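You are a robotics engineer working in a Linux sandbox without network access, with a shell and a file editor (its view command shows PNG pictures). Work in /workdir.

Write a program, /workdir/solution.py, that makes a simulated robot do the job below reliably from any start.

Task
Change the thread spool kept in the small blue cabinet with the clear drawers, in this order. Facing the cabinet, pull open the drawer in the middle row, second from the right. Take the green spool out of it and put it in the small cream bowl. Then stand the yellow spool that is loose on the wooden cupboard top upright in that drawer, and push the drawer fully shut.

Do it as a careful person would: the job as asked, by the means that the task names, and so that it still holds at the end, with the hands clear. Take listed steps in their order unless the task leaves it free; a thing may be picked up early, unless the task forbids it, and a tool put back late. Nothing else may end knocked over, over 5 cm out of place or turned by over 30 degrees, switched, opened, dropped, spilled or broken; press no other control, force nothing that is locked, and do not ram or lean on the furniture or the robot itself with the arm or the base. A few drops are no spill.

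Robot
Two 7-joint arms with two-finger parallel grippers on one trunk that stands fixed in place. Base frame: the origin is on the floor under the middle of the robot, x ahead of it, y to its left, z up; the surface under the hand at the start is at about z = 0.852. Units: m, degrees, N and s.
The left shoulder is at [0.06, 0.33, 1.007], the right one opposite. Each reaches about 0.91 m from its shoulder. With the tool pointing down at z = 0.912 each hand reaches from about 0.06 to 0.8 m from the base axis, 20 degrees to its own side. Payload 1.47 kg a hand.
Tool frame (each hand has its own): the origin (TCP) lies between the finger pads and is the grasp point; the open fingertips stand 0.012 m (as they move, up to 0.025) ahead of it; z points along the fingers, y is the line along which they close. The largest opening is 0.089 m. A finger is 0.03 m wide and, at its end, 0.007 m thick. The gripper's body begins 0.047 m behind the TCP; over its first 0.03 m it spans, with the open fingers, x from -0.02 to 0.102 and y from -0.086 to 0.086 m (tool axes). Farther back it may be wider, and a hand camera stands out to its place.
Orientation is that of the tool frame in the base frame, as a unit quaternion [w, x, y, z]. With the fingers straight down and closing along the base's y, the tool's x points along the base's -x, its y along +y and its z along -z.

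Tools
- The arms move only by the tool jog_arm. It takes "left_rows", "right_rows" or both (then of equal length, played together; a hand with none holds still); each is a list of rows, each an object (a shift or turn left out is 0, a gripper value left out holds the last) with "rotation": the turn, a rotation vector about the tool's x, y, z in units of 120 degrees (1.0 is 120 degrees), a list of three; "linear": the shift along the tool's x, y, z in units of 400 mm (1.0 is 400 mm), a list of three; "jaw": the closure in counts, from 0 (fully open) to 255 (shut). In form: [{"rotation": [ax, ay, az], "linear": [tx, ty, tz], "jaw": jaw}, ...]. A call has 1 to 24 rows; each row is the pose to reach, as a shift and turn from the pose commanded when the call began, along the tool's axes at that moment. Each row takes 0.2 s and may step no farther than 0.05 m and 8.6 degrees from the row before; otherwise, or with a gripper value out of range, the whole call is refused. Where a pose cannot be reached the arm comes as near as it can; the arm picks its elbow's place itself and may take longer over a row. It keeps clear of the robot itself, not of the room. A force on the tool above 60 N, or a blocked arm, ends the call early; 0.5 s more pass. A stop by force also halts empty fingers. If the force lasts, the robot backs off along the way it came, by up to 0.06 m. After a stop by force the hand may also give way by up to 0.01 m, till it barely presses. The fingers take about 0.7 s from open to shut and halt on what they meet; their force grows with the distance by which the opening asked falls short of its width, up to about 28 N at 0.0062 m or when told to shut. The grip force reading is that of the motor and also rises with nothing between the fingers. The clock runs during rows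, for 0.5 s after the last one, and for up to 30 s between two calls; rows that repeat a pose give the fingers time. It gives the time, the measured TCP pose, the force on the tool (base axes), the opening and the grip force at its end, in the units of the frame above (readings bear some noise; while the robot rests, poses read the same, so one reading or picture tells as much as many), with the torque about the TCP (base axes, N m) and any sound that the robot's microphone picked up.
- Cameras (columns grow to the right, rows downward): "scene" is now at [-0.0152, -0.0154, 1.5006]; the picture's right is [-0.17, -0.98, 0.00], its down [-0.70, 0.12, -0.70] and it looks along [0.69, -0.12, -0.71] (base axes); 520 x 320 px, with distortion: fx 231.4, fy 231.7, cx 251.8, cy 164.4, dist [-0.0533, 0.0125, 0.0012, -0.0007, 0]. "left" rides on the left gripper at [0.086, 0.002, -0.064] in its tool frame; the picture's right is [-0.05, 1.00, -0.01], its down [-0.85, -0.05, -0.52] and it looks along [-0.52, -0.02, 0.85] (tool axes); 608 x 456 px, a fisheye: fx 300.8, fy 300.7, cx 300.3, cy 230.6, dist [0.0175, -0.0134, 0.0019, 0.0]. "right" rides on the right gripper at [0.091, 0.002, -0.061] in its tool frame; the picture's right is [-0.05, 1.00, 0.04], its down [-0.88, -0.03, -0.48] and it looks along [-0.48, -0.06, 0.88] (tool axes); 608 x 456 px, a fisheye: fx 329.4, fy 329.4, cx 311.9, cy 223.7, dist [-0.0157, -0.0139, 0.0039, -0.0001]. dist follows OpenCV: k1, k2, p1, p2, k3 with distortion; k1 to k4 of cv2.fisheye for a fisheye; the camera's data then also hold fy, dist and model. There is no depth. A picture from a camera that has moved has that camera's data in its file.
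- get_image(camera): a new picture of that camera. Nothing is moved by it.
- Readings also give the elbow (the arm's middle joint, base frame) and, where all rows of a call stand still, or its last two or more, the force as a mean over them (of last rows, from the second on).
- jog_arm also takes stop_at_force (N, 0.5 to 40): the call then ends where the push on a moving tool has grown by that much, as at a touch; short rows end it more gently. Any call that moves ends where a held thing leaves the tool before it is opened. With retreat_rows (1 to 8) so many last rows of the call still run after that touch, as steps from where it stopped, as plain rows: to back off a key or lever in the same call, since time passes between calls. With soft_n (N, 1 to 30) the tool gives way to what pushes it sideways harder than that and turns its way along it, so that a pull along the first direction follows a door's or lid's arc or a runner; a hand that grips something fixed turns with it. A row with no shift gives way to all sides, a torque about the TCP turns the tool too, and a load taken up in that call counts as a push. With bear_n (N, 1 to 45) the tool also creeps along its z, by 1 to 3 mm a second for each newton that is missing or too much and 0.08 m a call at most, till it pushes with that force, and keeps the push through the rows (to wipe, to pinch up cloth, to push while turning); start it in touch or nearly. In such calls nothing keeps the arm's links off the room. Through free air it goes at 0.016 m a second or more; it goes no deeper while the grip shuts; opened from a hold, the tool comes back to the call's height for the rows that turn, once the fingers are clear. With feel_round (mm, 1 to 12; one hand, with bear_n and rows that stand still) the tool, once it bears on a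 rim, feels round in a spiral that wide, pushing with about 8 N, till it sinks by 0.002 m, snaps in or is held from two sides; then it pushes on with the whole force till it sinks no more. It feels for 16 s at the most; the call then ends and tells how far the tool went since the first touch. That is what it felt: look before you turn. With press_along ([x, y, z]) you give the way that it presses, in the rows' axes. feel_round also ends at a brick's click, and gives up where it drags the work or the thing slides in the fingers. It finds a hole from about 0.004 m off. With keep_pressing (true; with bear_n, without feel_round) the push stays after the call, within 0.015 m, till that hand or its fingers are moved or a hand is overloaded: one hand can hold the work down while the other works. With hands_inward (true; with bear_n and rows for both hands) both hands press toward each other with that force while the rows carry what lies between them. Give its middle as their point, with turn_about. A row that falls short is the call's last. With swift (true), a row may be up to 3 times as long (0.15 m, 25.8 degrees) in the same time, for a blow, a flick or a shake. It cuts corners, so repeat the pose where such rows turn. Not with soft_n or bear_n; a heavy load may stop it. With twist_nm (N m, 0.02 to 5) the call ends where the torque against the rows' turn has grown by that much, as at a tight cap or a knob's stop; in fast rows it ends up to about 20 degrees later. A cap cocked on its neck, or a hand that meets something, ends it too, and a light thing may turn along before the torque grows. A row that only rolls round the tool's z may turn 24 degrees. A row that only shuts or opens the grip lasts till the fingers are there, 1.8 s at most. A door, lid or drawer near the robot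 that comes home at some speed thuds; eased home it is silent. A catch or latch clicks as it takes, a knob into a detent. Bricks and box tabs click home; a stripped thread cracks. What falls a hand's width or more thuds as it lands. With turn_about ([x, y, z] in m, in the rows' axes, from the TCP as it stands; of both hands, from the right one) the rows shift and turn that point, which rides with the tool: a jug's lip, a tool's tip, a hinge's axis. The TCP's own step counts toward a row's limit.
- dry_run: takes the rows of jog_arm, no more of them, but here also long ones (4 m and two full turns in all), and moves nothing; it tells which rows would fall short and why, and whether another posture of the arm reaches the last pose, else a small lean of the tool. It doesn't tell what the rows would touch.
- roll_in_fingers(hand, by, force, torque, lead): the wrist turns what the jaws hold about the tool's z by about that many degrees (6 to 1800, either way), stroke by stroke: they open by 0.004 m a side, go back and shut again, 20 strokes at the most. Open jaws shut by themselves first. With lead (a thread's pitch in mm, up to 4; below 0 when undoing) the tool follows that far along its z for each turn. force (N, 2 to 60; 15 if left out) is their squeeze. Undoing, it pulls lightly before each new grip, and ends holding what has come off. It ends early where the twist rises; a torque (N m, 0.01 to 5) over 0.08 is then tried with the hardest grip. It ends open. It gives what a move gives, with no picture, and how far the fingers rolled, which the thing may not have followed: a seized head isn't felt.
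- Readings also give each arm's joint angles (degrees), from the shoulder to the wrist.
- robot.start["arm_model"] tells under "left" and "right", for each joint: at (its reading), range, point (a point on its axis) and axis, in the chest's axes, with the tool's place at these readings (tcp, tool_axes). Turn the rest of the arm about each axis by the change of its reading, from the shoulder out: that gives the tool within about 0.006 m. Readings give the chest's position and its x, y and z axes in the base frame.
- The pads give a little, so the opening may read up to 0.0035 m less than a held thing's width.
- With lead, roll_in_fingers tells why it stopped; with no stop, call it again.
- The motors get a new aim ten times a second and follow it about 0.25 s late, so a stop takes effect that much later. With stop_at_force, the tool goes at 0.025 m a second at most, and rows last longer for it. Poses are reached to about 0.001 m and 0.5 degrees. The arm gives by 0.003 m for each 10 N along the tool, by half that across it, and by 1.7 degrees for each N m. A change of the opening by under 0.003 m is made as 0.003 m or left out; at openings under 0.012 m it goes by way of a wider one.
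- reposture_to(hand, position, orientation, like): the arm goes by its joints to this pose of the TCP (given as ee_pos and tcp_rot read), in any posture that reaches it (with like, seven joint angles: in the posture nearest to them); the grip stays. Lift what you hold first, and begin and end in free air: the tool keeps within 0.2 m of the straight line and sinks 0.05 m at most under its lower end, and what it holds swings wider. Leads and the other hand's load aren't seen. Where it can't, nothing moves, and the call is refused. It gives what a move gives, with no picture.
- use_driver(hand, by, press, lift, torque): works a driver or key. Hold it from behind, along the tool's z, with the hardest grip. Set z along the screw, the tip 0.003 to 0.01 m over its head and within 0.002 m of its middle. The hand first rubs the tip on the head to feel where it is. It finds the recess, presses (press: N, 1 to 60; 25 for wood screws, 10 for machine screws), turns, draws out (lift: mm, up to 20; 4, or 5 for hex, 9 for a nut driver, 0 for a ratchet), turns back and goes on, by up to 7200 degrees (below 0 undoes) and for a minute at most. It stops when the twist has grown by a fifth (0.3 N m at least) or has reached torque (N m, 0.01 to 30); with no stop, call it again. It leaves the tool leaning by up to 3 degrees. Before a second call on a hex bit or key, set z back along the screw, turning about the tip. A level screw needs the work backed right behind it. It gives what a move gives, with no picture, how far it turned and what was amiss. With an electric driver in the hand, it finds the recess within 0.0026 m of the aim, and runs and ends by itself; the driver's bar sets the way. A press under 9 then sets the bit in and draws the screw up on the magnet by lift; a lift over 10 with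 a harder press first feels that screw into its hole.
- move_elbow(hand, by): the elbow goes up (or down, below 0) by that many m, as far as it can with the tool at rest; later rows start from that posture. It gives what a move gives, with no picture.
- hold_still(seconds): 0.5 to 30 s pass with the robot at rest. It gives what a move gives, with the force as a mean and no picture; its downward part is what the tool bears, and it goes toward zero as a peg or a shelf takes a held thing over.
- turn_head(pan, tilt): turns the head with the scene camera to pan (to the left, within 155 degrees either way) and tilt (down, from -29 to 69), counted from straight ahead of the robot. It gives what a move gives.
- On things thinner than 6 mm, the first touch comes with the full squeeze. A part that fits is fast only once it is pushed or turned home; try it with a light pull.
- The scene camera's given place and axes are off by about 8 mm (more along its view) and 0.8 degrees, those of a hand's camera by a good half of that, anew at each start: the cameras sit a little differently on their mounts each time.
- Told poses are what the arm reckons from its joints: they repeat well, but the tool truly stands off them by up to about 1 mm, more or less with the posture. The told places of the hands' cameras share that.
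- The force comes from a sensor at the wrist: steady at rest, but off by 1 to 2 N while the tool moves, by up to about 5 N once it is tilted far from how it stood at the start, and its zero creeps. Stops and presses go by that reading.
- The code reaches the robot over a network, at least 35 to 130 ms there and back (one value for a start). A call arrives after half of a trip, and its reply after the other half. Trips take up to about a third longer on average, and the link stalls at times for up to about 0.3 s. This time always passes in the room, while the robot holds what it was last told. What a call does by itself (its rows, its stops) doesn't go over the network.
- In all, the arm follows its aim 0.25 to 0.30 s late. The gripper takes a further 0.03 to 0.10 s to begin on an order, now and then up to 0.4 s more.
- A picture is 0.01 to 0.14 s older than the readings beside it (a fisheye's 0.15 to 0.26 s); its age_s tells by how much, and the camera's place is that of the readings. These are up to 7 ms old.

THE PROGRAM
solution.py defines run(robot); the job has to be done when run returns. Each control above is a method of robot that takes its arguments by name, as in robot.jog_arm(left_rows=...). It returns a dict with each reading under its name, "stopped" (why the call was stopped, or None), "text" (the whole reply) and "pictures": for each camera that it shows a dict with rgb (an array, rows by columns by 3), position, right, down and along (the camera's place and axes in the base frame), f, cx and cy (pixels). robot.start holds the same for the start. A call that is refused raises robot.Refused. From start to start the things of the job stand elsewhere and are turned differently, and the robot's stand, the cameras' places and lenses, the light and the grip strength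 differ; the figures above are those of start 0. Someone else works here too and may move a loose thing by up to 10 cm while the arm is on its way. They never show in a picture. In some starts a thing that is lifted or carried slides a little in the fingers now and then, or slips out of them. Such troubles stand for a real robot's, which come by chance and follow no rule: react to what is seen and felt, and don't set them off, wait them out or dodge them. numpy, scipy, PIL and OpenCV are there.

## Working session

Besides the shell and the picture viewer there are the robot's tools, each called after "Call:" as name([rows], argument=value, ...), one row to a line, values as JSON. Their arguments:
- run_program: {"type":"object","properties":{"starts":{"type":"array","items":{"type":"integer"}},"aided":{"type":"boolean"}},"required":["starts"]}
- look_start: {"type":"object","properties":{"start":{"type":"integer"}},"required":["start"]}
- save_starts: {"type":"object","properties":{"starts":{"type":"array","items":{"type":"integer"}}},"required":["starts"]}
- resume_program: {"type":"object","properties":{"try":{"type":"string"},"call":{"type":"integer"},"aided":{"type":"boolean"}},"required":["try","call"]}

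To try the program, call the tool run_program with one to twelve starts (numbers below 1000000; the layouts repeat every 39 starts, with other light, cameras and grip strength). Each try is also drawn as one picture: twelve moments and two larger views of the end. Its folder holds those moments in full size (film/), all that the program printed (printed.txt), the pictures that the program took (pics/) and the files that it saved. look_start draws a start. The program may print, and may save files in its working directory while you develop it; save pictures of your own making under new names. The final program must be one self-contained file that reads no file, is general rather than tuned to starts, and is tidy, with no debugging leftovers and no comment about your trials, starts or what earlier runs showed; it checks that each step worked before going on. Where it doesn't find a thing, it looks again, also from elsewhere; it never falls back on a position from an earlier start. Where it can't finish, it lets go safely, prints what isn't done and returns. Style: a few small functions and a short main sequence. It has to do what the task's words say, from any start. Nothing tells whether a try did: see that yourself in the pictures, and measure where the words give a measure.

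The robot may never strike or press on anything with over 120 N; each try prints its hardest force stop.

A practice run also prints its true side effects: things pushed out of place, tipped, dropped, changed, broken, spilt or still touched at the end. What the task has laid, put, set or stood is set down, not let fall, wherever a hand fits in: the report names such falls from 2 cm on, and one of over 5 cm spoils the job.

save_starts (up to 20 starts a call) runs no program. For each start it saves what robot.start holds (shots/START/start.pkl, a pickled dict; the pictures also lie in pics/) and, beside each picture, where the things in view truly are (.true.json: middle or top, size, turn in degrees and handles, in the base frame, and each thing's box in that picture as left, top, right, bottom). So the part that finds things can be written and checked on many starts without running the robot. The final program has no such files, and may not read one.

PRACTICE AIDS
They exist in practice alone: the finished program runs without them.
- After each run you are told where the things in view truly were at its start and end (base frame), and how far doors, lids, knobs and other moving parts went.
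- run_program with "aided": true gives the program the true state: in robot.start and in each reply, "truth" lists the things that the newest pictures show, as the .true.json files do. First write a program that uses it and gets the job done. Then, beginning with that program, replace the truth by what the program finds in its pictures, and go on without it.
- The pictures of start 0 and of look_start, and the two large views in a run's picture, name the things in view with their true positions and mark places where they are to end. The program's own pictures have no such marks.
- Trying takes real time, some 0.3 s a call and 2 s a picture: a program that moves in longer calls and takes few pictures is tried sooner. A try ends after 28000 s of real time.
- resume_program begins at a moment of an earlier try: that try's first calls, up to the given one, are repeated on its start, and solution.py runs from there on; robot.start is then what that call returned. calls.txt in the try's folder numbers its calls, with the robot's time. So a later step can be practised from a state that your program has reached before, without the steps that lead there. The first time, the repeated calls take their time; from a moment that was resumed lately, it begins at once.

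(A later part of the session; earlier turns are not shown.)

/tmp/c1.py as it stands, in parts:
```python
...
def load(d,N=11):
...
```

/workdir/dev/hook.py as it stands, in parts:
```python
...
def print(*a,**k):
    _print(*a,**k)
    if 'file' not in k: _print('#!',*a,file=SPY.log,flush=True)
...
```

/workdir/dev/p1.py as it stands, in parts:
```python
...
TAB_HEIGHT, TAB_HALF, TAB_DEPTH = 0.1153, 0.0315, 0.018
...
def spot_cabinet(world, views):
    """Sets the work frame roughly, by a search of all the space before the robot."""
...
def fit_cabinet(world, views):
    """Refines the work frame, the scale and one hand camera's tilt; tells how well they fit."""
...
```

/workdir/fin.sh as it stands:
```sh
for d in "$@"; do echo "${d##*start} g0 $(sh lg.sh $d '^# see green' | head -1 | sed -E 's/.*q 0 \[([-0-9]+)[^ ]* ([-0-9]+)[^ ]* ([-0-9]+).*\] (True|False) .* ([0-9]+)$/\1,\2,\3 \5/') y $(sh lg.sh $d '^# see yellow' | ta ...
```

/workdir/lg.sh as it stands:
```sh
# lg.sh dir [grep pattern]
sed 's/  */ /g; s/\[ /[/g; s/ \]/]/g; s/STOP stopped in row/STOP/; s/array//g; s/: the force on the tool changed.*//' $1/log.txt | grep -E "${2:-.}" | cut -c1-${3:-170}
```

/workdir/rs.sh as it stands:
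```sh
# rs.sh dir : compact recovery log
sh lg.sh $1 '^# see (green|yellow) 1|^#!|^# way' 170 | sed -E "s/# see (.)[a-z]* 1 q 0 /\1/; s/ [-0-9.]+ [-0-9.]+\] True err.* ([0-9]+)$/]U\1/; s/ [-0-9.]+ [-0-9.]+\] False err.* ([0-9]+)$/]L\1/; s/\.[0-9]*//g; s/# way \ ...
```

Call:
run_program(starts=[145,146,147,148,149,150,151,152,153,154,155], aided=true)

```text
start 145: the program ran to its end; ended at 254 s after 148 calls; force stops 0; side effects: none; picture: runs/053_start145/film.png
truly, at the start (base frame, m): middle third trimmings cabinet drawer middle [0.638, 0.18, 0.96], slid to 0.0 (shut 0.0, open 0.134); thread spool middle [0.622, 0.209, 0.966], turned 64.0 degrees; small bowl middle [0.443, 0.018, 0.884], turned -5.0 degrees; thread spool middle [0.373, -0.171, 0.881], turned -15.0 degrees; middle third trimmings cabinet drawer inside top [0.639, 0.18, 0.944], turned -85.0 degrees; button middle [0.593, 0.259, 1.018], turned -37.0 degrees; button middle [0.62, 0.052, 1.018], turned -1.0 degrees; dial middle [0.569, -0.203, 0.91], turned to 0.0 degrees (shut 0.0, open 355.0); button middle [0.601, 0.207, 1.018], turned -65.0 degrees; button middle [0.608, 0.157, 1.018], turned -114.0 degrees; button middle [0.624, 0.088, 1.018], turned -110.0 degrees; button middle [0.566, 0.407, 1.018], turned -85.0 degrees; top right trimmings cabinet drawer middle [0.647, 0.071, 1.032], slid to 0.0 (shut 0.0, open 0.134); drying timer middle [0.569, -0.203, 0.878], turned -85.0 degrees; top second trimmings cabinet drawer middle [0.628, 0.289, 1.032], slid to 0.0 (shut 0.0, open 0.134); top third trimmings cabinet drawer middle [0.638, 0.18, 1.032], slid to 0.0 (shut 0.0, open 0.134)
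truly, at the end (base frame, m): middle third trimmings cabinet drawer middle [0.638, 0.18, 0.96], slid to -0.0 (shut 0.0, open 0.134); thread spool middle [0.442, 0.018, 0.889], turned 47.0 degrees; small bowl middle [0.443, 0.018, 0.884], turned -5.0 degrees; thread spool middle [0.621, 0.179, 0.966], turned -7.0 degrees; button middle [0.566, 0.407, 1.018], turned -85.0 degrees; button middle [0.593, 0.259, 1.018], turned -37.0 degrees; top left trimmings cabinet drawer middle [0.618, 0.399, 1.032], slid to 0.0 (shut 0.0, open 0.134); button middle [0.61, 0.398, 1.018], turned -45.0 degrees; top second trimmings cabinet drawer middle [0.628, 0.289, 1.032], slid to 0.0 (shut 0.0, open 0.134); water bottle cap middle [0.648, -0.368, 1.057], turned -85.0 degrees; button middle [0.601, 0.207, 1.018], turned -65.0 degrees; button middle [0.641, 0.313, 1.018], turned 38.0 degrees; button middle [0.608, 0.157, 1.018], turned -114.0 degrees; top third trimmings cabinet drawer middle [0.638, 0.18, 1.032], slid to 0.0 (shut 0.0, open 0.134); middle left trimmings cabinet drawer middle [0.618, 0.399, 0.96], slid to 0.0 (shut 0.0, open 0.134); middle second trimmings cabinet drawer middle [0.628, 0.289, 0.96], slid to 0.0 (shut 0.0, open 0.134)
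truly, parts that move: middle third trimmings cabinet drawer slides from 0 (shut) to 134 (open) mm: 0 at the start, 0 to 134.1 on the way, -0 at the end; dial turns from 0 (shut) to 355 (open) degrees: 0 at the start, 0 to 0 on the way, 0 at the end; top right trimmings cabinet drawer slides from 0 (shut) to 134 (open) mm: 0 at the start, 0 to 0 on the way, 0 at the end; top second trimmings cabinet drawer slides from 0 (shut) to 134 (open) mm: 0 at the start, 0 to 0 on the way, 0 at the end; top third trimmings cabinet drawer slides from 0 (shut) to 134 (open) mm: 0 at the start, 0 to 0 on the way, 0 at the end; top left trimmings cabinet drawer slides from 0 (shut) to 134 (open) mm: 0 at the start, 0 to 0 on the way, 0 at the end; middle right trimmings cabinet drawer slides from 0 (shut) to 134 (open) mm: 0 at the start, 0 to 0 on the way, 0 at the end; middle left trimmings cabinet drawer slides from 0 (shut) to 134 (open) mm: 0 at the start, 0 to 0 on the way, 0 at the end
The spool is changed and the drawer is shut.
cpu 38 calls 148

start 146: the program ran to its end; ended at 465 s after 258 calls; force stops 0; side effects: none; picture: runs/053_start146/film.png
truly, at the start (base frame, m): middle third trimmings cabinet drawer middle [0.771, -0.313, 0.831], slid to 0.0 (shut 0.0, open 0.117); thread spool middle [0.747, -0.257, 0.838], turned -70.0 degrees; small bowl middle [0.675, -0.048, 0.765], turned -77.0 degrees; thread spool middle [0.603, -0.415, 0.764], turned 54.0 degrees; middle third trimmings cabinet drawer inside top [0.773, -0.314, 0.818], turned -130.0 degrees; dial middle [0.522, -0.352, 0.788], turned to 0.0 degrees (shut 0.0, open 355.0); drying timer middle [0.522, -0.352, 0.76], turned -130.0 degrees; button middle [0.684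, -0.365, 0.883], turned -131.0 degrees; top right trimmings cabinet drawer middle [0.709, -0.386, 0.895], slid to 0.0 (shut 0.0, open 0.117); water bottle cap middle [0.436, -0.656, 0.913], turned -130.0 degrees; button middle [0.725, -0.299, 0.883], turned 63.0 degrees; button middle [0.685, -0.387, 0.819], turned -98.0 degrees; middle right trimmings cabinet drawer middle [0.709, -0.386, 0.831], slid to 0.0 (shut 0.0, open 0.117); button middle [0.736, -0.427, 0.883], turned -135.0 degrees; button middle [0.749, -0.4, 0.883], turned 159.0 degrees; top third trimmings cabinet drawer middle [0.771, -0.313, 0.895], slid to 0.0 (shut 0.0, open 0.117)
truly, at the end (base frame, m): middle third trimmings cabinet drawer middle [0.771, -0.313, 0.831], slid to -0.0 (shut 0.0, open 0.117); thread spool middle [0.674, -0.047, 0.771], turned 9.0 degrees; small bowl middle [0.676, -0.048, 0.765], turned -77.0 degrees; thread spool middle [0.756, -0.3, 0.838], turned -176.0 degrees; middle third trimmings cabinet drawer inside top [0.773, -0.314, 0.818], turned -130.0 degrees
truly, parts that move: middle third trimmings cabinet drawer slides from 0 (shut) to 117 (open) mm: 0 at the start, 0 to 117.4 on the way, -0 at the end; dial turns from 0 (shut) to 355 (open) degrees: 0 at the start, 0 to 0 on the way, 0 at the end; top right trimmings cabinet drawer slides from 0 (shut) to 117 (open) mm: 0 at the start, 0 to 0 on the way, 0 at the end; middle right trimmings cabinet drawer slides from 0 (shut) to 117 (open) mm: 0 at the start, 0 to 0 on the way, 0 at the end; top third trimmings cabinet drawer slides from 0 (shut) to 117 (open) mm: 0 at the start, 0 to 0 on the way, 0 at the end; bottom right trimmings cabinet drawer slides from 0 (shut) to 117 (open) mm: 0 at the start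, 0 to 0 on the way, 0 at the end; spotlight switch rocker turns from -7 (shut) to 7 (open) degrees: 7 at the start, 7 to 7 on the way, 7 at the end; top second trimmings cabinet drawer slides from 0 (shut) to 117 (open) mm: 0 at the start, 0 to 0 on the way, 0 at the end
Setback: stopped (right hand): the held thing left the tool; the commanded pose is now the measured one
The spool is changed and the drawer is shut.
cpu 63 calls 258

start 147: the program ran to its end; ended at 384 s after 218 calls; force stops 0; side effects: none; picture: runs/053_start147/film.png
truly, at the start (base frame, m): middle third trimmings cabinet drawer middle [0.689, 0.177, 0.921], slid to 0.0 (shut 0.0, open 0.128); thread spool middle [0.635, 0.145, 0.929], turned -83.0 degrees; small bowl middle [0.65, -0.07, 0.85], turned -82.0 degrees; thread spool middle [0.443, -0.347, 0.848], turned 136.0 degrees; button middle [0.646, 0.142, 0.977], turned -100.0 degrees; button middle [0.633, 0.291, 0.977], turned -87.0 degrees; button middle [0.648, 0.103, 0.977], turned -45.0 degrees; button middle [0.661, 0.052, 0.977], turned -92.0 degrees; top third trimmings cabinet drawer middle [0.689, 0.177, 0.99], slid to 0.0 (shut 0.0, open 0.128); button middle [0.681, 0.202, 0.977], turned -48.0 degrees; button middle [0.675, 0.281, 0.977], turned -47.0 degrees; top second trimmings cabinet drawer middle [0.683, 0.282, 0.99], slid to 0.0 (shut 0.0, open 0.128); top right trimmings cabinet drawer middle [0.695, 0.073, 0.99], slid to 0.0 (shut 0.0, open 0.128); button middle [0.627, 0.396, 0.977], turned 93.0 degrees; water bottle cap middle [0.682, -0.345, 1.021], turned -87.0 degrees; button middle [0.667, 0.064, 0.908], turned -79.0 degrees
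truly, at the end (base frame, m): middle third trimmings cabinet drawer middle [0.689, 0.177, 0.921], slid to -0.0 (shut 0.0, open 0.128); thread spool middle [0.651, -0.071, 0.856], turned -152.0 degrees; small bowl middle [0.651, -0.07, 0.85], turned -82.0 degrees; thread spool middle [0.669, 0.175, 0.929], turned 176.0 degrees; button middle [0.627, 0.396, 0.977], turned 93.0 degrees; button middle [0.633, 0.291, 0.977], turned -87.0 degrees; water bottle cap middle [0.682, -0.345, 1.021], turned -87.0 degrees; dial middle [0.54, -0.361, 0.874], turned to 0.0 degrees (shut 0.0, open 355.0); top left trimmings cabinet drawer middle [0.677, 0.386, 0.99], slid to 0.0 (shut 0.0, open 0.128)
truly, parts that move: middle third trimmings cabinet drawer slides from 0 (shut) to 128 (open) mm: 0 at the start, 0 to 127.9 on the way, -0 at the end; top third trimmings cabinet drawer slides from 0 (shut) to 128 (open) mm: 0 at the start, 0 to 0 on the way, 0 at the end; top second trimmings cabinet drawer slides from 0 (shut) to 128 (open) mm: 0 at the start, 0 to 0 on the way, 0 at the end; top right trimmings cabinet drawer slides from 0 (shut) to 128 (open) mm: 0 at the start, 0 to 0 on the way, 0 at the end; dial turns from 0 (shut) to 355 (open) degrees: 0 at the start, 0 to 0 on the way, 0 at the end; top left trimmings cabinet drawer slides from 0 (shut) to 128 (open) mm: 0 at the start, 0 to 0 on the way, 0 at the end; middle second trimmings cabinet drawer slides from 0 (shut) to 128 (open) mm: 0 at the start, 0 to 0 on the way, 0 at the end; middle left trimmings cabinet drawer slides from 0 (shut) to 128 (open) mm: 0 at the start, 0 to 0 on the way, 0 at the end
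Setback: the cabinet's drawers are not made out
The spool is changed and the drawer is shut.
cpu 44 calls 218

start 148: the program ran to its end; ended at 335 s after 181 calls; force stops 0; side effects: none; picture: runs/053_start148/film.png
truly, at the start (base frame, m): middle third trimmings cabinet drawer middle [0.712, 0.186, 0.924], slid to 0.0 (shut 0.0, open 0.129); small bowl middle [0.523, 0.228, 0.852], turned 23.0 degrees; thread spool middle [0.464, 0.004, 0.849], turned 153.0 degrees; middle third trimmings cabinet drawer inside top [0.714, 0.186, 0.909], turned -90.0 degrees; dial middle [0.532, -0.033, 0.877], turned to 0.0 degrees (shut 0.0, open 355.0); drying timer middle [0.532, -0.033, 0.845], turned -90.0 degrees; button middle [0.662, 0.409, 0.98], turned -90.0 degrees; top right trimmings cabinet drawer middle [0.712, 0.08, 0.994], slid to 0.0 (shut 0.0, open 0.129); button middle [0.67, 0.094, 0.911], turned 101.0 degrees; button middle [0.696, 0.053, 0.911], turned -54.0 degrees; button middle [0.682, 0.277, 0.98], turned -56.0 degrees; button middle [0.668, 0.171, 0.98], turned 109.0 degrees; button middle [0.736, 0.065, 0.98], turned 0.0 degrees; water bottle cap middle [0.678, -0.341, 1.04], turned -90.0 degrees; middle right trimmings cabinet drawer middle [0.712, 0.08, 0.924], slid to 0.0 (shut 0.0, open 0.129); button middle [0.703, 0.312, 0.98], turned -100.0 degrees
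truly, at the end (base frame, m): middle third trimmings cabinet drawer middle [0.712, 0.186, 0.924], slid to -0.0 (shut 0.0, open 0.129); thread spool middle [0.521, 0.228, 0.856], turned 99.0 degrees; small bowl middle [0.523, 0.228, 0.852], turned 23.0 degrees; thread spool middle [0.693, 0.187, 0.93], turned 178.0 degrees; water bottle cap middle [0.678, -0.341, 1.04], turned -90.0 degrees; button middle [0.662, 0.409, 0.98], turned -90.0 degrees
truly, parts that move: middle third trimmings cabinet drawer slides from 0 (shut) to 129 (open) mm: 0 at the start, 0 to 129.1 on the way, -0 at the end; dial turns from 0 (shut) to 355 (open) degrees: 0 at the start, 0 to 0 on the way, 0 at the end; top right trimmings cabinet drawer slides from 0 (shut) to 129 (open) mm: 0 at the start, 0 to 0 on the way, 0 at the end; middle right trimmings cabinet drawer slides from 0 (shut) to 129 (open) mm: 0 at the start, 0 to 0 on the way, 0 at the end; top third trimmings cabinet drawer slides from 0 (shut) to 129 (open) mm: 0 at the start, 0 to 0 on the way, 0 at the end; spotlight switch rocker turns from -7 (shut) to 7 (open) degrees: 7 at the start, 7 to 7 on the way, 7 at the end; bottom right trimmings cabinet drawer slides from 0 (shut) to 129 (open) mm: 0 at the start, 0 to 0 on the way, 0 at the end; bottom third trimmings cabinet drawer slides from 0 (shut) to 129 (open) mm: 0 at the start, 0 to 0 on the way, 0 at the end
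The spool is changed and the drawer is shut.
cpu 43 calls 181

start 149: the program ran to its end; ended at 385 s after 223 calls; force stops 0; side effects: none; picture: runs/053_start149/film.png
truly, at the start (base frame, m): middle third trimmings cabinet drawer middle [0.669, 0.142, 0.956], slid to 0.0265 (shut 0.0, open 0.133); small bowl middle [0.455, 0.331, 0.88], turned 106.0 degrees; thread spool middle [0.41, 0.178, 0.879], turned -179.0 degrees; middle third trimmings cabinet drawer inside top [0.671, 0.142, 0.941], turned -89.0 degrees; button middle [0.668, 0.022, 1.014], turned -68.0 degrees; dial middle [0.517, -0.147, 0.908], turned to 0.0 degrees (shut 0.0, open 355.0); button middle [0.639, 0.371, 1.014], turned -89.0 degrees; top right trimmings cabinet drawer middle [0.698, 0.035, 1.028], slid to 0.0 (shut 0.0, open 0.133); button middle [0.674, 0.114, 1.014], turned -129.0 degrees; button middle [0.658, 0.251, 1.014], turned -53.0 degrees; drying timer middle [0.517, -0.147, 0.875], turned -89.0 degrees; button middle [0.699, 0.065, 1.014], turned -46.0 degrees; button middle [0.675, 0.275, 1.014], turned -21.0 degrees; button middle [0.682, 0.359, 1.014], turned 131.0 degrees; top third trimmings cabinet drawer middle [0.696, 0.143, 1.028], slid to 0.0 (shut 0.0, open 0.133); top left trimmings cabinet drawer middle [0.691, 0.36, 1.028], slid to 0.0 (shut 0.0, open 0.133)
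truly, at the end (base frame, m): middle third trimmings cabinet drawer middle [0.696, 0.143, 0.956], slid to -0.0 (shut 0.0, open 0.133); thread spool middle [0.45, 0.329, 0.886], turned -30.0 degrees; small bowl middle [0.455, 0.331, 0.88], turned 106.0 degrees; thread spool middle [0.675, 0.143, 0.963], turned -161.0 degrees; water bottle cap middle [0.672, -0.399, 1.069], turned -89.0 degrees; button middle [0.639, 0.371, 1.014], turned -89.0 degrees; button middle [0.658, 0.251, 1.014], turned -53.0 degrees; button middle [0.675, 0.275, 1.014], turned -21.0 degrees; top left trimmings cabinet drawer middle [0.691, 0.36, 1.028], slid to 0.0 (shut 0.0, open 0.133); dial middle [0.517, -0.147, 0.908], turned to 0.0 degrees (shut 0.0, open 355.0); top second trimmings cabinet drawer middle [0.693, 0.251, 1.028], slid to 0.0 (shut 0.0, open 0.133)
truly, parts that move: middle third trimmings cabinet drawer slides from 0 (shut) to 133 (open) mm: 26.5 at the start, -0 to 132.6 on the way, -0 at the end; dial turns from 0 (shut) to 355 (open) degrees: 0 at the start, 0 to 0 on the way, 0 at the end; top right trimmings cabinet drawer slides from 0 (shut) to 133 (open) mm: 0 at the start, 0 to 0 on the way, 0 at the end; top third trimmings cabinet drawer slides from 0 (shut) to 133 (open) mm: 0 at the start, 0 to 0 on the way, 0 at the end; top left trimmings cabinet drawer slides from 0 (shut) to 133 (open) mm: 0 at the start, 0 to 0 on the way, 0 at the end; middle right trimmings cabinet drawer slides from 0 (shut) to 133 (open) mm: 0 at the start, 0 to 0 on the way, 0 at the end; top second trimmings cabinet drawer slides from 0 (shut) to 133 (open) mm: 0 at the start, 0 to 0 on the way, 0 at the end; spotlight switch rocker turns from -7 (shut) to 7 (open) degrees: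 7 at the start, 7 to 7 on the way, 7 at the end
Setback: the yellow spool is not seen where it was
The spool is changed and the drawer is shut.
cpu 55 calls 223

start 150: the program ran to its end; ended at 459 s after 225 calls; force stops 0; side effects: none; picture: runs/053_start150/film.png
truly, at the start (base frame, m): middle third trimmings cabinet drawer middle [0.712, 0.229, 0.834], slid to 0.0 (shut 0.0, open 0.118); small bowl middle [0.557, 0.25, 0.768], turned 162.0 degrees; thread spool middle [0.595, -0.117, 0.767], turned 132.0 degrees; middle third trimmings cabinet drawer inside top [0.713, 0.229, 0.82], turned -90.0 degrees; button middle [0.671, 0.295, 0.886], turned -6.0 degrees; button middle [0.664, 0.433, 0.886], turned -90.0 degrees; button middle [0.699, 0.304, 0.886], turned 80.0 degrees; top second trimmings cabinet drawer middle [0.711, 0.325, 0.898], slid to 0.0 (shut 0.0, open 0.118); button middle [0.694, 0.228, 0.886], turned -161.0 degrees; button middle [0.702, 0.421, 0.886], turned -50.0 degrees; top left trimmings cabinet drawer middle [0.71, 0.422, 0.898], slid to 0.0 (shut 0.0, open 0.118); dial middle [0.548, -0.018, 0.791], turned to 0.0 degrees (shut 0.0, open 355.0); top third trimmings cabinet drawer middle [0.712, 0.229, 0.898], slid to 0.0 (shut 0.0, open 0.118); middle second trimmings cabinet drawer middle [0.711, 0.325, 0.834], slid to 0.0 (shut 0.0, open 0.118); button middle [0.72, 0.213, 0.886], turned -42.0 degrees; crayon middle [0.712, 0.337, 0.824], turned -1.0 degrees
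truly, at the end (base frame, m): middle third trimmings cabinet drawer middle [0.712, 0.229, 0.834], slid to -0.0 (shut 0.0, open 0.118); thread spool middle [0.558, 0.25, 0.774], turned 139.0 degrees; small bowl middle [0.558, 0.249, 0.768], turned 162.0 degrees; thread spool middle [0.696, 0.229, 0.842], turned -177.0 degrees
truly, parts that move: middle third trimmings cabinet drawer slides from 0 (shut) to 118 (open) mm: 0 at the start, 0 to 117.9 on the way, -0 at the end; top second trimmings cabinet drawer slides from 0 (shut) to 118 (open) mm: 0 at the start, 0 to 0 on the way, 0 at the end; top left trimmings cabinet drawer slides from 0 (shut) to 118 (open) mm: 0 at the start, 0 to 0 on the way, 0 at the end; dial turns from 0 (shut) to 355 (open) degrees: 0 at the start, 0 to 0 on the way, 0 at the end; top third trimmings cabinet drawer slides from 0 (shut) to 118 (open) mm: 0 at the start, 0 to 0 on the way, 0 at the end; middle second trimmings cabinet drawer slides from 0 (shut) to 118 (open) mm: 0 at the start, 0 to 0 on the way, 0 at the end; top right trimmings cabinet drawer slides from 0 (shut) to 118 (open) mm: 0 at the start, 0 to 0 on the way, 0 at the end; spotlight switch rocker turns from -7 (shut) to 7 (open) degrees: 7 at the start, 7 to 7 on the way, 7 at the end
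Setback: the green spool did not come along
The spool is changed and the drawer is shut.
cpu 119 calls 225

start 151: the program ran to its end; ended at 209 s after 125 calls; force stops 0; side effects: none; picture: runs/053_start151/film.png
truly, at the start (base frame, m): middle third trimmings cabinet drawer middle [0.695, 0.096, 0.874], slid to 0.0 (shut 0.0, open 0.121); thread spool middle [0.69, 0.099, 0.881], turned -167.0 degrees; small bowl middle [0.493, 0.143, 0.805], turned -62.0 degrees; thread spool middle [0.473, -0.089, 0.804], turned 70.0 degrees; dial middle [0.521, -0.205, 0.83], turned to 0.0 degrees (shut 0.0, open 355.0); drying timer middle [0.521, -0.205, 0.8], turned -91.0 degrees; button middle [0.657, -0.008, 0.927], turned -100.0 degrees; button middle [0.646, 0.069, 0.927], turned -71.0 degrees; button middle [0.671, 0.21, 0.927], turned -81.0 degrees; button middle [0.677, 0.165, 0.927], turned -27.0 degrees; button middle [0.65, 0.307, 0.927], turned -91.0 degrees; top right trimmings cabinet drawer middle [0.694, -0.003, 0.94], slid to 0.0 (shut 0.0, open 0.121); top second trimmings cabinet drawer middle [0.696, 0.196, 0.94], slid to 0.0 (shut 0.0, open 0.121); top third trimmings cabinet drawer middle [0.695, 0.096, 0.94], slid to 0.0 (shut 0.0, open 0.121); water bottle cap middle [0.655, -0.399, 0.984], turned -91.0 degrees; button middle [0.666, -0.013, 0.862], turned -75.0 degrees
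truly, at the end (base frame, m): middle third trimmings cabinet drawer middle [0.695, 0.096, 0.874], slid to -0.0 (shut 0.0, open 0.121); thread spool middle [0.49, 0.142, 0.811], turned 177.0 degrees; small bowl middle [0.493, 0.143, 0.805], turned -62.0 degrees; thread spool middle [0.677, 0.096, 0.881], turned 95.0 degrees; water bottle cap middle [0.655, -0.399, 0.984], turned -91.0 degrees
truly, parts that move: middle third trimmings cabinet drawer slides from 0 (shut) to 121 (open) mm: 0 at the start, 0 to 121.5 on the way, -0 at the end; dial turns from 0 (shut) to 355 (open) degrees: 0 at the start, 0 to 0 on the way, 0 at the end; top right trimmings cabinet drawer slides from 0 (shut) to 121 (open) mm: 0 at the start, 0 to 0 on the way, 0 at the end; top second trimmings cabinet drawer slides from 0 (shut) to 121 (open) mm: 0 at the start, 0 to 0 on the way, 0 at the end; top third trimmings cabinet drawer slides from 0 (shut) to 121 (open) mm: 0 at the start, 0 to 0 on the way, 0 at the end; top left trimmings cabinet drawer slides from 0 (shut) to 121 (open) mm: 0 at the start, 0 to 0 on the way, 0 at the end; middle left trimmings cabinet drawer slides from 0 (shut) to 121 (open) mm: 0 at the start, 0 to 0 on the way, 0 at the end; middle right trimmings cabinet drawer slides from 0 (shut) to 121 (open) mm: 0 at the start, 0 to 0 on the way, 0 at the end
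The spool is changed and the drawer is shut.
cpu 30 calls 125

start 152: the program ran to its end; ended at 436 s after 232 calls; force stops 0; side effects: none; picture: runs/053_start152/film.png
truly, at the start (base frame, m): middle third trimmings cabinet drawer middle [0.695, 0.118, 0.931], slid to 0.0 (shut 0.0, open 0.13); small bowl middle [0.621, -0.188, 0.857], turned -97.0 degrees; thread spool middle [0.378, -0.413, 0.857], turned -105.0 degrees; middle third trimmings cabinet drawer inside top [0.697, 0.118, 0.916], turned -96.0 degrees; dial middle [0.468, -0.338, 0.883], turned to 0.0 degrees (shut 0.0, open 355.0); drying timer middle [0.468, -0.338, 0.852], turned -96.0 degrees; button middle [0.667, 0.101, 0.987], turned -85.0 degrees; button middle [0.657, 0.241, 0.987], turned -96.0 degrees; water bottle cap middle [0.608, -0.405, 1.043], turned -96.0 degrees; button middle [0.657, 0.001, 0.987], turned -88.0 degrees; top third trimmings cabinet drawer middle [0.695, 0.118, 1.001], slid to 0.0 (shut 0.0, open 0.13); button middle [0.698, 0.138, 0.987], turned -46.0 degrees; top right trimmings cabinet drawer middle [0.685, 0.012, 1.001], slid to 0.0 (shut 0.0, open 0.13); button middle [0.697, 0.224, 0.987], turned -56.0 degrees; top second trimmings cabinet drawer middle [0.705, 0.223, 1.001], slid to 0.0 (shut 0.0, open 0.13); button middle [0.706, 0.249, 0.987], turned -30.0 degrees
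truly, at the end (base frame, m): middle third trimmings cabinet drawer middle [0.695, 0.118, 0.931], slid to -0.0 (shut 0.0, open 0.13); thread spool middle [0.62, -0.187, 0.864], turned 53.0 degrees; small bowl middle [0.621, -0.188, 0.857], turned -97.0 degrees; thread spool middle [0.67, 0.119, 0.939], turned -70.0 degrees; water bottle cap middle [0.608, -0.405, 1.043], turned -96.0 degrees; dial middle [0.468, -0.338, 0.883], turned to 0.0 degrees (shut 0.0, open 355.0); drying timer middle [0.468, -0.338, 0.852], turned -96.0 degrees; button middle [0.667, 0.346, 0.987], turned -96.0 degrees; button middle [0.657, 0.241, 0.987], turned -96.0 degrees; water bottle middle [0.608, -0.405, 0.941], turned -96.0 degrees
truly, parts that move: middle third trimmings cabinet drawer slides from 0 (shut) to 130 (open) mm: 0 at the start, 0 to 129.6 on the way, -0 at the end; dial turns from 0 (shut) to 355 (open) degrees: 0 at the start, 0 to 0 on the way, 0 at the end; top third trimmings cabinet drawer slides from 0 (shut) to 130 (open) mm: 0 at the start, 0 to 0 on the way, 0 at the end; top right trimmings cabinet drawer slides from 0 (shut) to 130 (open) mm: 0 at the start, 0 to 0 on the way, 0 at the end; top second trimmings cabinet drawer slides from 0 (shut) to 130 (open) mm: 0 at the start, 0 to 0 on the way, 0 at the end; top left trimmings cabinet drawer slides from 0 (shut) to 130 (open) mm: 0 at the start, 0 to 0 on the way, 0 at the end; middle left trimmings cabinet drawer slides from 0 (shut) to 130 (open) mm: 0 at the start, 0 to 0 on the way, 0 at the end; middle right trimmings cabinet drawer slides from 0 (shut) to 130 (open) mm: 0 at the start, 0 to 0 on the way, 0 at the end
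Setback: the green spool is not seen where it was
The spool is changed and the drawer is shut.
cpu 53 calls 232

start 153: the program ran to its end; ended at 256 s after 154 calls; force stops 0; side effects: none; picture: runs/053_start153/film.png
truly, at the start (base frame, m): middle third trimmings cabinet drawer middle [0.562, 0.084, 0.93], slid to 0.0253 (shut 0.0, open 0.13); small bowl middle [0.341, -0.16, 0.857], turned 59.0 degrees; thread spool middle [0.529, -0.204, 0.857], turned 42.0 degrees; middle third trimmings cabinet drawer inside top [0.564, 0.084, 0.915], turned -91.0 degrees; button middle [0.548, -0.044, 0.987], turned -114.0 degrees; button middle [0.534, 0.072, 0.987], turned -86.0 degrees; button middle [0.564, 0.17, 0.987], turned 111.0 degrees; dial middle [0.399, -0.315, 0.883], turned to 0.0 degrees (shut 0.0, open 355.0); top second trimmings cabinet drawer middle [0.589, 0.189, 1.0], slid to 0.0 (shut 0.0, open 0.13); button middle [0.573, 0.223, 0.987], turned -62.0 degrees; button middle [0.541, 0.309, 0.987], turned 89.0 degrees; top third trimmings cabinet drawer middle [0.587, 0.083, 1.0], slid to 0.0 (shut 0.0, open 0.13); top right trimmings cabinet drawer middle [0.586, -0.023, 1.0], slid to 0.0 (shut 0.0, open 0.13); drying timer middle [0.399, -0.315, 0.851], turned -91.0 degrees; top left trimmings cabinet drawer middle [0.591, 0.296, 1.0], slid to 0.0 (shut 0.0, open 0.13); button middle [0.582, 0.296, 0.987], turned -51.0 degrees
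truly, at the end (base frame, m): middle third trimmings cabinet drawer middle [0.587, 0.083, 0.93], slid to -0.0 (shut 0.0, open 0.13); thread spool middle [0.339, -0.16, 0.864], turned 44.0 degrees; small bowl middle [0.341, -0.16, 0.857], turned 59.0 degrees; thread spool middle [0.556, 0.082, 0.939], turned 70.0 degrees; water bottle cap middle [0.543, -0.446, 1.041], turned -91.0 degrees; button middle [0.541, 0.309, 0.987], turned 89.0 degrees; top left trimmings cabinet drawer middle [0.591, 0.296, 1.0], slid to 0.0 (shut 0.0, open 0.13); dial middle [0.399, -0.315, 0.883], turned to 0.0 degrees (shut 0.0, open 355.0); button middle [0.573, 0.223, 0.987], turned -62.0 degrees; top second trimmings cabinet drawer middle [0.589, 0.189, 1.0], slid to 0.0 (shut 0.0, open 0.13); button middle [0.564, 0.17, 0.987], turned 111.0 degrees; button middle [0.589, 0.164, 0.987], turned -27.0 degrees; drying timer middle [0.399, -0.315, 0.851], turned -91.0 degrees; water bottle middle [0.543, -0.446, 0.94], turned -91.0 degrees; middle left trimmings cabinet drawer middle [0.591, 0.296, 0.93], slid to 0.0 (shut 0.0, open 0.13); button middle [0.534, 0.072, 0.987], turned -86.0 degrees
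truly, parts that move: middle third trimmings cabinet drawer slides from 0 (shut) to 130 (open) mm: 25.3 at the start, 0 to 129.9 on the way, -0 at the end; dial turns from 0 (shut) to 355 (open) degrees: 0 at the start, 0 to 0 on the way, 0 at the end; top second trimmings cabinet drawer slides from 0 (shut) to 130 (open) mm: 0 at the start, 0 to 0 on the way, 0 at the end; top third trimmings cabinet drawer slides from 0 (shut) to 130 (open) mm: 0 at the start, 0 to 0 on the way, 0 at the end; top right trimmings cabinet drawer slides from 0 (shut) to 130 (open) mm: 0 at the start, 0 to 0 on the way, 0 at the end; top left trimmings cabinet drawer slides from 0 (shut) to 130 (open) mm: 0 at the start, 0 to 0 on the way, 0 at the end; middle left trimmings cabinet drawer slides from 0 (shut) to 130 (open) mm: 0 at the start, 0 to 0 on the way, 0 at the end; middle right trimmings cabinet drawer slides from 0 (shut) to 130 (open) mm: 0 at the start, 0 to 0 on the way, 0 at the end
The spool is changed and the drawer is shut.
cpu 35 calls 154

start 154: the program ran to its end; ended at 224 s after 137 calls; force stops 0; side effects: none; picture: runs/053_start154/film.png
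truly, at the start (base frame, m): middle third trimmings cabinet drawer middle [0.668, 0.181, 0.872], slid to 0.0 (shut 0.0, open 0.121); small bowl middle [0.603, -0.067, 0.805], turned -105.0 degrees; thread spool middle [0.68, -0.179, 0.801], turned -122.0 degrees; middle third trimmings cabinet drawer inside top [0.67, 0.181, 0.858], turned -86.0 degrees; button middle [0.614, 0.288, 0.925], turned -86.0 degrees; button middle [0.607, 0.387, 0.925], turned 94.0 degrees; button middle [0.637, 0.173, 0.925], turned -126.0 degrees; button middle [0.653, 0.279, 0.925], turned 134.0 degrees; top second trimmings cabinet drawer middle [0.661, 0.279, 0.938], slid to 0.0 (shut 0.0, open 0.121); button middle [0.655, 0.3, 0.925], turned -166.0 degrees; top third trimmings cabinet drawer middle [0.668, 0.181, 0.938], slid to 0.0 (shut 0.0, open 0.121); button middle [0.647, 0.378, 0.925], turned -46.0 degrees; top left trimmings cabinet drawer middle [0.655, 0.378, 0.938], slid to 0.0 (shut 0.0, open 0.121); button middle [0.683, 0.185, 0.925], turned 8.0 degrees; middle second trimmings cabinet drawer middle [0.661, 0.279, 0.872], slid to 0.0 (shut 0.0, open 0.121); crayon middle [0.662, 0.292, 0.862], turned 2.0 degrees
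truly, at the end (base frame, m): middle third trimmings cabinet drawer middle [0.668, 0.181, 0.872], slid to -0.0 (shut 0.0, open 0.121); thread spool middle [0.602, -0.067, 0.808], turned 61.0 degrees; small bowl middle [0.603, -0.067, 0.805], turned -105.0 degrees; thread spool middle [0.644, 0.178, 0.878], turned -99.0 degrees; button middle [0.607, 0.387, 0.925], turned 94.0 degrees; button middle [0.614, 0.288, 0.925], turned -86.0 degrees
truly, parts that move: middle third trimmings cabinet drawer slides from 0 (shut) to 121 (open) mm: 0 at the start, 0 to 121.1 on the way, -0 at the end; top second trimmings cabinet drawer slides from 0 (shut) to 121 (open) mm: 0 at the start, 0 to 0 on the way, 0 at the end; top third trimmings cabinet drawer slides from 0 (shut) to 121 (open) mm: 0 at the start, 0 to 0 on the way, 0 at the end; top left trimmings cabinet drawer slides from 0 (shut) to 121 (open) mm: 0 at the start, 0 to 0 on the way, 0 at the end; middle second trimmings cabinet drawer slides from 0 (shut) to 121 (open) mm: 0 at the start, 0 to 0 on the way, 0 at the end; middle left trimmings cabinet drawer slides from 0 (shut) to 121 (open) mm: 0 at the start, 0 to 0 on the way, 0 at the end; top right trimmings cabinet drawer slides from 0 (shut) to 121 (open) mm: 0 at the start, 0 to 0 on the way, 0 at the end; dial turns from 0 (shut) to 355 (open) degrees: 0 at the start, 0 to 0 on the way, 0 at the end
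The spool is changed and the drawer is shut.
cpu 29 calls 137

start 155: the program ran to its end; ended at 295 s after 176 calls; force stops 0; side effects: none; picture: runs/053_start155/film.png
truly, at the start (base frame, m): middle third trimmings cabinet drawer middle [0.629, 0.241, 0.942], slid to 0.0251 (shut 0.0, open 0.131); thread spool middle [0.57, 0.261, 0.949], turned -3.0 degrees; small bowl middle [0.43, 0.251, 0.868], turned -103.0 degrees; thread spool middle [0.421, 0.108, 0.866], turned 17.0 degrees; middle third trimmings cabinet drawer inside top [0.63, 0.241, 0.927], turned -84.0 degrees; button middle [0.622, 0.107, 1.0], turned 103.0 degrees; top right trimmings cabinet drawer middle [0.664, 0.137, 1.013], slid to 0.0 (shut 0.0, open 0.131); button middle [0.638, 0.115, 0.929], turned -16.0 degrees; dial middle [0.511, -0.182, 0.894], turned to 0.0 degrees (shut 0.0, open 355.0); button middle [0.609, 0.156, 0.929], turned -85.0 degrees; middle right trimmings cabinet drawer middle [0.664, 0.137, 0.942], slid to 0.0 (shut 0.0, open 0.131); button middle [0.581, 0.464, 1.0], turned -84.0 degrees; drying timer middle [0.511, -0.182, 0.862], turned -84.0 degrees; button middle [0.591, 0.358, 1.0], turned -84.0 degrees; button middle [0.642, 0.11, 0.858], turned -68.0 degrees; top third trimmings cabinet drawer middle [0.654, 0.243, 1.013], slid to 0.0 (shut 0.0, open 0.131)
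truly, at the end (base frame, m): middle third trimmings cabinet drawer middle [0.654, 0.243, 0.942], slid to -0.0 (shut 0.0, open 0.131); thread spool middle [0.429, 0.251, 0.873], turned 57.0 degrees; small bowl middle [0.43, 0.251, 0.868], turned -103.0 degrees; thread spool middle [0.631, 0.241, 0.949], turned 57.0 degrees; button middle [0.591, 0.358, 1.0], turned -84.0 degrees; button middle [0.581, 0.464, 1.0], turned -84.0 degrees; button middle [0.61, 0.272, 1.0], turned -119.0 degrees; button middle [0.62, 0.325, 1.0], turned -13.0 degrees; top second trimmings cabinet drawer middle [0.643, 0.35, 1.013], slid to 0.0 (shut 0.0, open 0.131); water bottle cap middle [0.669, -0.292, 1.047], turned -84.0 degrees; top left trimmings cabinet drawer middle [0.633, 0.457, 1.013], slid to 0.0 (shut 0.0, open 0.131); top third trimmings cabinet drawer middle [0.654, 0.243, 1.013], slid to 0.0 (shut 0.0, open 0.131); button middle [0.639, 0.217, 1.0], turned -62.0 degrees; button middle [0.664, 0.271, 1.0], turned 28.0 degrees; dial middle [0.511, -0.182, 0.894], turned to 0.0 degrees (shut 0.0, open 355.0); button middle [0.639, 0.152, 1.0], turned -50.0 degrees
truly, parts that move: middle third trimmings cabinet drawer slides from 0 (shut) to 131 (open) mm: 25.1 at the start, -0 to 131.1 on the way, -0 at the end; top right trimmings cabinet drawer slides from 0 (shut) to 131 (open) mm: 0 at the start, 0 to 0 on the way, 0 at the end; dial turns from 0 (shut) to 355 (open) degrees: 0 at the start, 0 to 0 on the way, 0 at the end; middle right trimmings cabinet drawer slides from 0 (shut) to 131 (open) mm: 0 at the start, 0 to 0 on the way, 0 at the end; top third trimmings cabinet drawer slides from 0 (shut) to 131 (open) mm: 0 at the start, 0 to 0 on the way, 0 at the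 end; spotlight switch rocker turns from -7 (shut) to 7 (open) degrees: 7 at the start, 7 to 7 on the way, 7 at the end; top second trimmings cabinet drawer slides from 0 (shut) to 131 (open) mm: 0 at the start, 0 to 0 on the way, 0 at the end; top left trimmings cabinet drawer slides from 0 (shut) to 131 (open) mm: 0 at the start, 0 to 0 on the way, 0 at the end
The spool is changed and the drawer is shut.
cpu 37 calls 176
```

```bash
cd /workdir && sh fin.sh runs/053_*; sh lg.sh runs/053_start147 '^# cab|^#!'; for s in 146 150 152 149; do echo == $s; sh rs.sh runs/053_start$s | cut -c1-900; done
```

```text
145 g0 66,-29,107 0 y 77,-0,107 0 ways 7 thud 0
146 g0 100,-26,93 0 y 69,0,94 0 ways 16 thud 1
147 g0 107,29,102 0 y 75,1,104 0 ways 10 thud 0
148 g0 36,28,103 0 y 75,-0,103 0 ways 9 thud 0
149 g0 23,32,105 0 y 80,-0,106 0 ways 12 thud 0
150 g0 31,-9,94 0 y 69,-0,95 0 ways 12 thud 0
151 g0 53,-2,98 0 y 72,0,98 0 ways 6 thud 0
152 g0 21,27,104 0 y 77,0,105 0 ways 12 thud 0
153 g0 -9,4,105 0 y 78,1,105 0 ways 7 thud 0
154 g0 33,-2,96 0 y 72,0,96 0 ways 6 thud 0
155 g0 109,-24,104 0 y 78,0,105 0 ways 10 thud 0
# cab 5.75 1.002 err [-30.8 8.8 -20.5]
# cab 0.22 1.005 err [-21.8 14.1 -16.]
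#! Setback: the cabinet's drawers are not made out
# cab 6.51 1.007 err [-26.5 8. -18.1]
# cab 0.96 0.962 err [-0.1 1.2 1.]
# cab 1.22 0.96 err [0.9 1.4 1.1]
#! The spool is changed and the drawer is shut.
#! cpu 44 calls 218
== 146
r 0, 35 gap 7|g[100 -26 93]U0|g[99 -26 93]U0|r 0, 5 gap 2|r 0, 35 gap 12|r 0, 35 gap 12|g[85 -29 94]U0|r -72, -18 gap 3|g[85 -5 94]U0|r 0, 10 gap 8|g[86 -5 94]U0|r 15, 10 gap 12|g[176 -139 28]U0|y[-9 187 20]U0|r 95, 20 gap 12|y[-10 188 20]U0|r -45, 20 gap 10 mark 4)|TA: stopped (right hand): the held thing left the tool; the commanded pose is now the measured one|y[-54 376 12 31]L90|r -59, 15 gap 8|y[-56 375 12 34]L90|r -90, 0 gap 12|y[159 294 12 0]L90|r 1, 20 gap 2|y[160 295 12 0]L90|r -75, -70 gap 12 mark 4)|y[159 291 20]U0|r -10, 10 gap 12|y[159 291 21]U0|r 0, 10 gap 12 mark 4)|y[69 0 94]U0|r 0, 35 gap 4|The spool is changed and the drawer is shut|cpu 63 calls 258|
== 150
l 0, 35 gap 7|g[31 -9 94]U0|g[31 -9 95]U0|l 25, 28 gap 6|g[66 -9 95]U0|l 45, 10 gap 7|g[66 -9 95]U0|l 30, 10 gap 12 mark 4)|g[156 145 21]U0|l 0, 35 gap 12|g[157 145 21]U0|l 5, 10 gap 12|g[157 145 21]U0|TA: the green spool did not come along|g[93 165 21]U0|g[93 164 21]U0|l 0, 10 gap 12|g[92 165 21]U0|l 15, 10 gap 12|g[83 -21 28]U0|y[47 344 21]U0|l 0, 35 gap 12|y[47 344 20]U0|l -20, 10 gap 12|y[47 344 21]U0|l 30, 10 gap 11|y[69 -0 95]U0|l 0, 30 gap 4|The spool is changed and the drawer is shut|cpu 119 calls 225|
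== 152
l 0, 35 gap 6|g[21 27 104]U0|g[22 25 105]U0|r 0, 20 gap 5|g[46 29 105]U0|r 0, 20 gap 6|g[64 30 105]U0|l 90, 0 gap 6|g[62 6 105]U0|r 30, 10 gap 9|g[99 19 105]U0|TA: the green spool is not seen where it was|l 0, 35 gap 12|l 0, 35 gap 12|g[96 19 104]U0|r -125, 0 gap 4|g[97 17 104]U0|r -150, 0 gap 8|g[-32 309 31]U0|y[185 558 23]U0|r -25, 10 gap 12|y[185 558 23]U0|r 15, 10 gap 12 mark 4)|y[77 0 105]U0|l 0, 35 gap 6|The spool is changed and the drawer is shut|cpu 53 calls 232|
== 149
l 0, 35 gap 12|g[23 32 105]U0|g[22 31 106]U0|l 0, 25 gap 5|g[30 32 106]U0|l 0, 20 gap 4|g[44 32 105]U0|l 0, 20 gap 5|g[55 32 105]U0|l 0, 15 gap 5|g[63 32 105]U0|l 90, 0 gap 4|g[64 6 105]U0|l 0, 10 gap 10|g[65 6 105]U0|l 30, 10 gap 12|g[164 -191 30]U0|y[205 -40 22]U0|l 5, 10 gap 12|y[120 -36 22]U0|TA: the yellow spool is not seen where it was|y[119 -36 21]U0|l -10, 40 gap 6|y[120 -36 22]U0|l 0, 40 gap 8 mark 4)|y[80 -0 106]U0|l 0, 35 gap 6|The spool is changed and the drawer is shut|cpu 55 calls 223|
```

```bash
cd /workdir && cat /tmp/c1.py | head -40
```

```text
import os; os.environ['OMP_NUM_THREADS']=os.environ['OPENBLAS_NUM_THREADS']='1'
exec(open('/workdir/dev/plan.py').read())
from multiprocessing import Pool
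cv2.setNumThreads(1)
def load(d,N=11):
    r=Stub(0); r.start=pickle.load(open(d+'/start.pkl','rb')); w,arms=wake(r); V=[]; T=None
    P=[pickle.load(open(glob.glob('%s/snap%02d_*.pkl'%(d,n))[0],'rb')) for n in range(N)]
    if [p['cam'][0] for p in P]!=list('sllrrsrrrll'): return
    for p in P:
        arms[0].state.update(p['st']); a=None if p['cam']=='scene' else arms[p['cam']=='right']
        if a: a.mount=P[5]['arms'][a.name]['mount']
        V.append(View(p['pic'],w,a)); T=next((t for t in p['st'].get('truth') or [] if t['name']=='middle third trimmings cabinet drawer'),T)
    return w,arms,V,T
def one(d):
    try: w,arms,V,t=load(d)
    except Exception as e: return None
    err=lambda: np.int32((np.array([.009*w.scale+t['now'],0,TAB_HEIGHT*w.scale])-(inv(w.frame)@[*t['handles'][0],1])[:3])*1000)
    f=spot_cabinet(w,V[:6]); o=[d[5:],round(f,1),err()]
    w.frame=w.frame@pose((0,COLUMN*w.scale*(-1)**int(d[-1]),0))
    for a in arms[::-1]: f=fit_cabinet(w,[v for v in V if v.arm is a]); o+=[round(f,2),err()]
    return o
if __name__=='__main__':
    D={d.split('start')[1]:d for d in sorted(glob.glob('runs/0*_start*')) if os.path.exists(d+'/snap05_scene.pkl')}
    with Pool() as p: R=[r for r in p.map(one,D.values(),1) if r]
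    print(len(R))
    for r in R:
        if max(abs(r[2]).max()/12,abs(r[4]).max()/5,abs(r[6]).max()/2)>1 or r[1]<4.5 or r[3]<.45 or r[5]<.8: print(*r)
    print(np.percentile([[r[1],r[3],r[5]] for r in R],[0,10,50],axis=0))
```

```bash
cd /workdir && sed -n '1,/^def one/p' /tmp/c1.py | head -n -1 > /tmp/c3.py && cat >> /tmp/c3.py <<'E'
def one(d):
    try: w,arms,V,t=load(d)
    except Exception as e: return None
    err=lambda: norm((np.array([.009*w.scale+t['now'],0,TAB_HEIGHT*w.scale])-(inv(w.frame)@[*t['handles'][0],1])[:3])*1000)
    f=spot_cabinet(w,V[:6]); o=[int(d.split('start')[1]),f,err()]
    f=spot_cabinet(w,V[:9]); o+=[f,err()]
    for a in arms[::-1]: f=fit_cabinet(w,[v for v in V if v.arm is a]); o+=[f,err()]
    return o
if __name__=='__main__':
    D={d.split('start')[1]:d for d in sorted(glob.glob('runs/0*_start*')) if os.path.exists(d+'/snap05_scene.pkl')}
    with Pool() as p: R=np.array([r for r in p.map(one,D.values(),1) if r])
    np.set_printoptions(precision=2); print(len(R)); print(np.percentile(R[:,1:],[0,5,50,90,97,100],axis=0))
    print(R[np.argsort(-R[:,2])[:5]]); print(R[np.argsort(-R[:,4])[:4]])
E
time python3 /tmp/c3.py 2>&1 | grep -v Warn
```

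```text
86
[[ 4.4   0.64  6.85  2.33  0.4   0.38  0.72  0.22]
 [ 5.11  2.82  7.57  3.13  0.5   0.53  0.92  0.77]
 [ 6.31  7.94  8.78  6.59  0.67  1.3   1.06  1.65]
 [ 7.22 18.41  9.97 11.28  0.79  2.06  1.23  2.41]
 [ 7.57 27.73 10.39 13.17  0.84  2.43  1.29  2.77]
 [ 7.81 33.53 10.64 17.22  0.94  3.83  1.44  3.38]]
[[ 19.     5.9   33.53   6.85   3.2    0.6    2.36   1.02   2.22]
 [139.     6.57  31.42   8.17   6.02   0.69   1.45   1.29   0.85]
 [155.     5.44  28.26   7.22   4.93   0.51   0.5    1.09   1.66]
 [143.     6.03  27.29   8.27   6.35   0.54   0.74   0.95   1.95]
 [  3.     5.04  26.13   8.09  17.22   0.65   1.26   0.91   1.28]]
[[  3.     5.04  26.13   8.09  17.22   0.65   1.26   0.91   1.28]
 [ 11.     6.71   9.19   9.34  14.14   0.78   0.91   1.23   1.45]
 [122.     6.26   9.79   9.05  13.44   0.67   1.44   1.24   1.01]
 [ 18.     6.05   7.09   8.32  12.95   0.63   1.5    1.16   1.7 ]]
real	5m53.103s
user	11m18.196s
sys	0m15.341s
```

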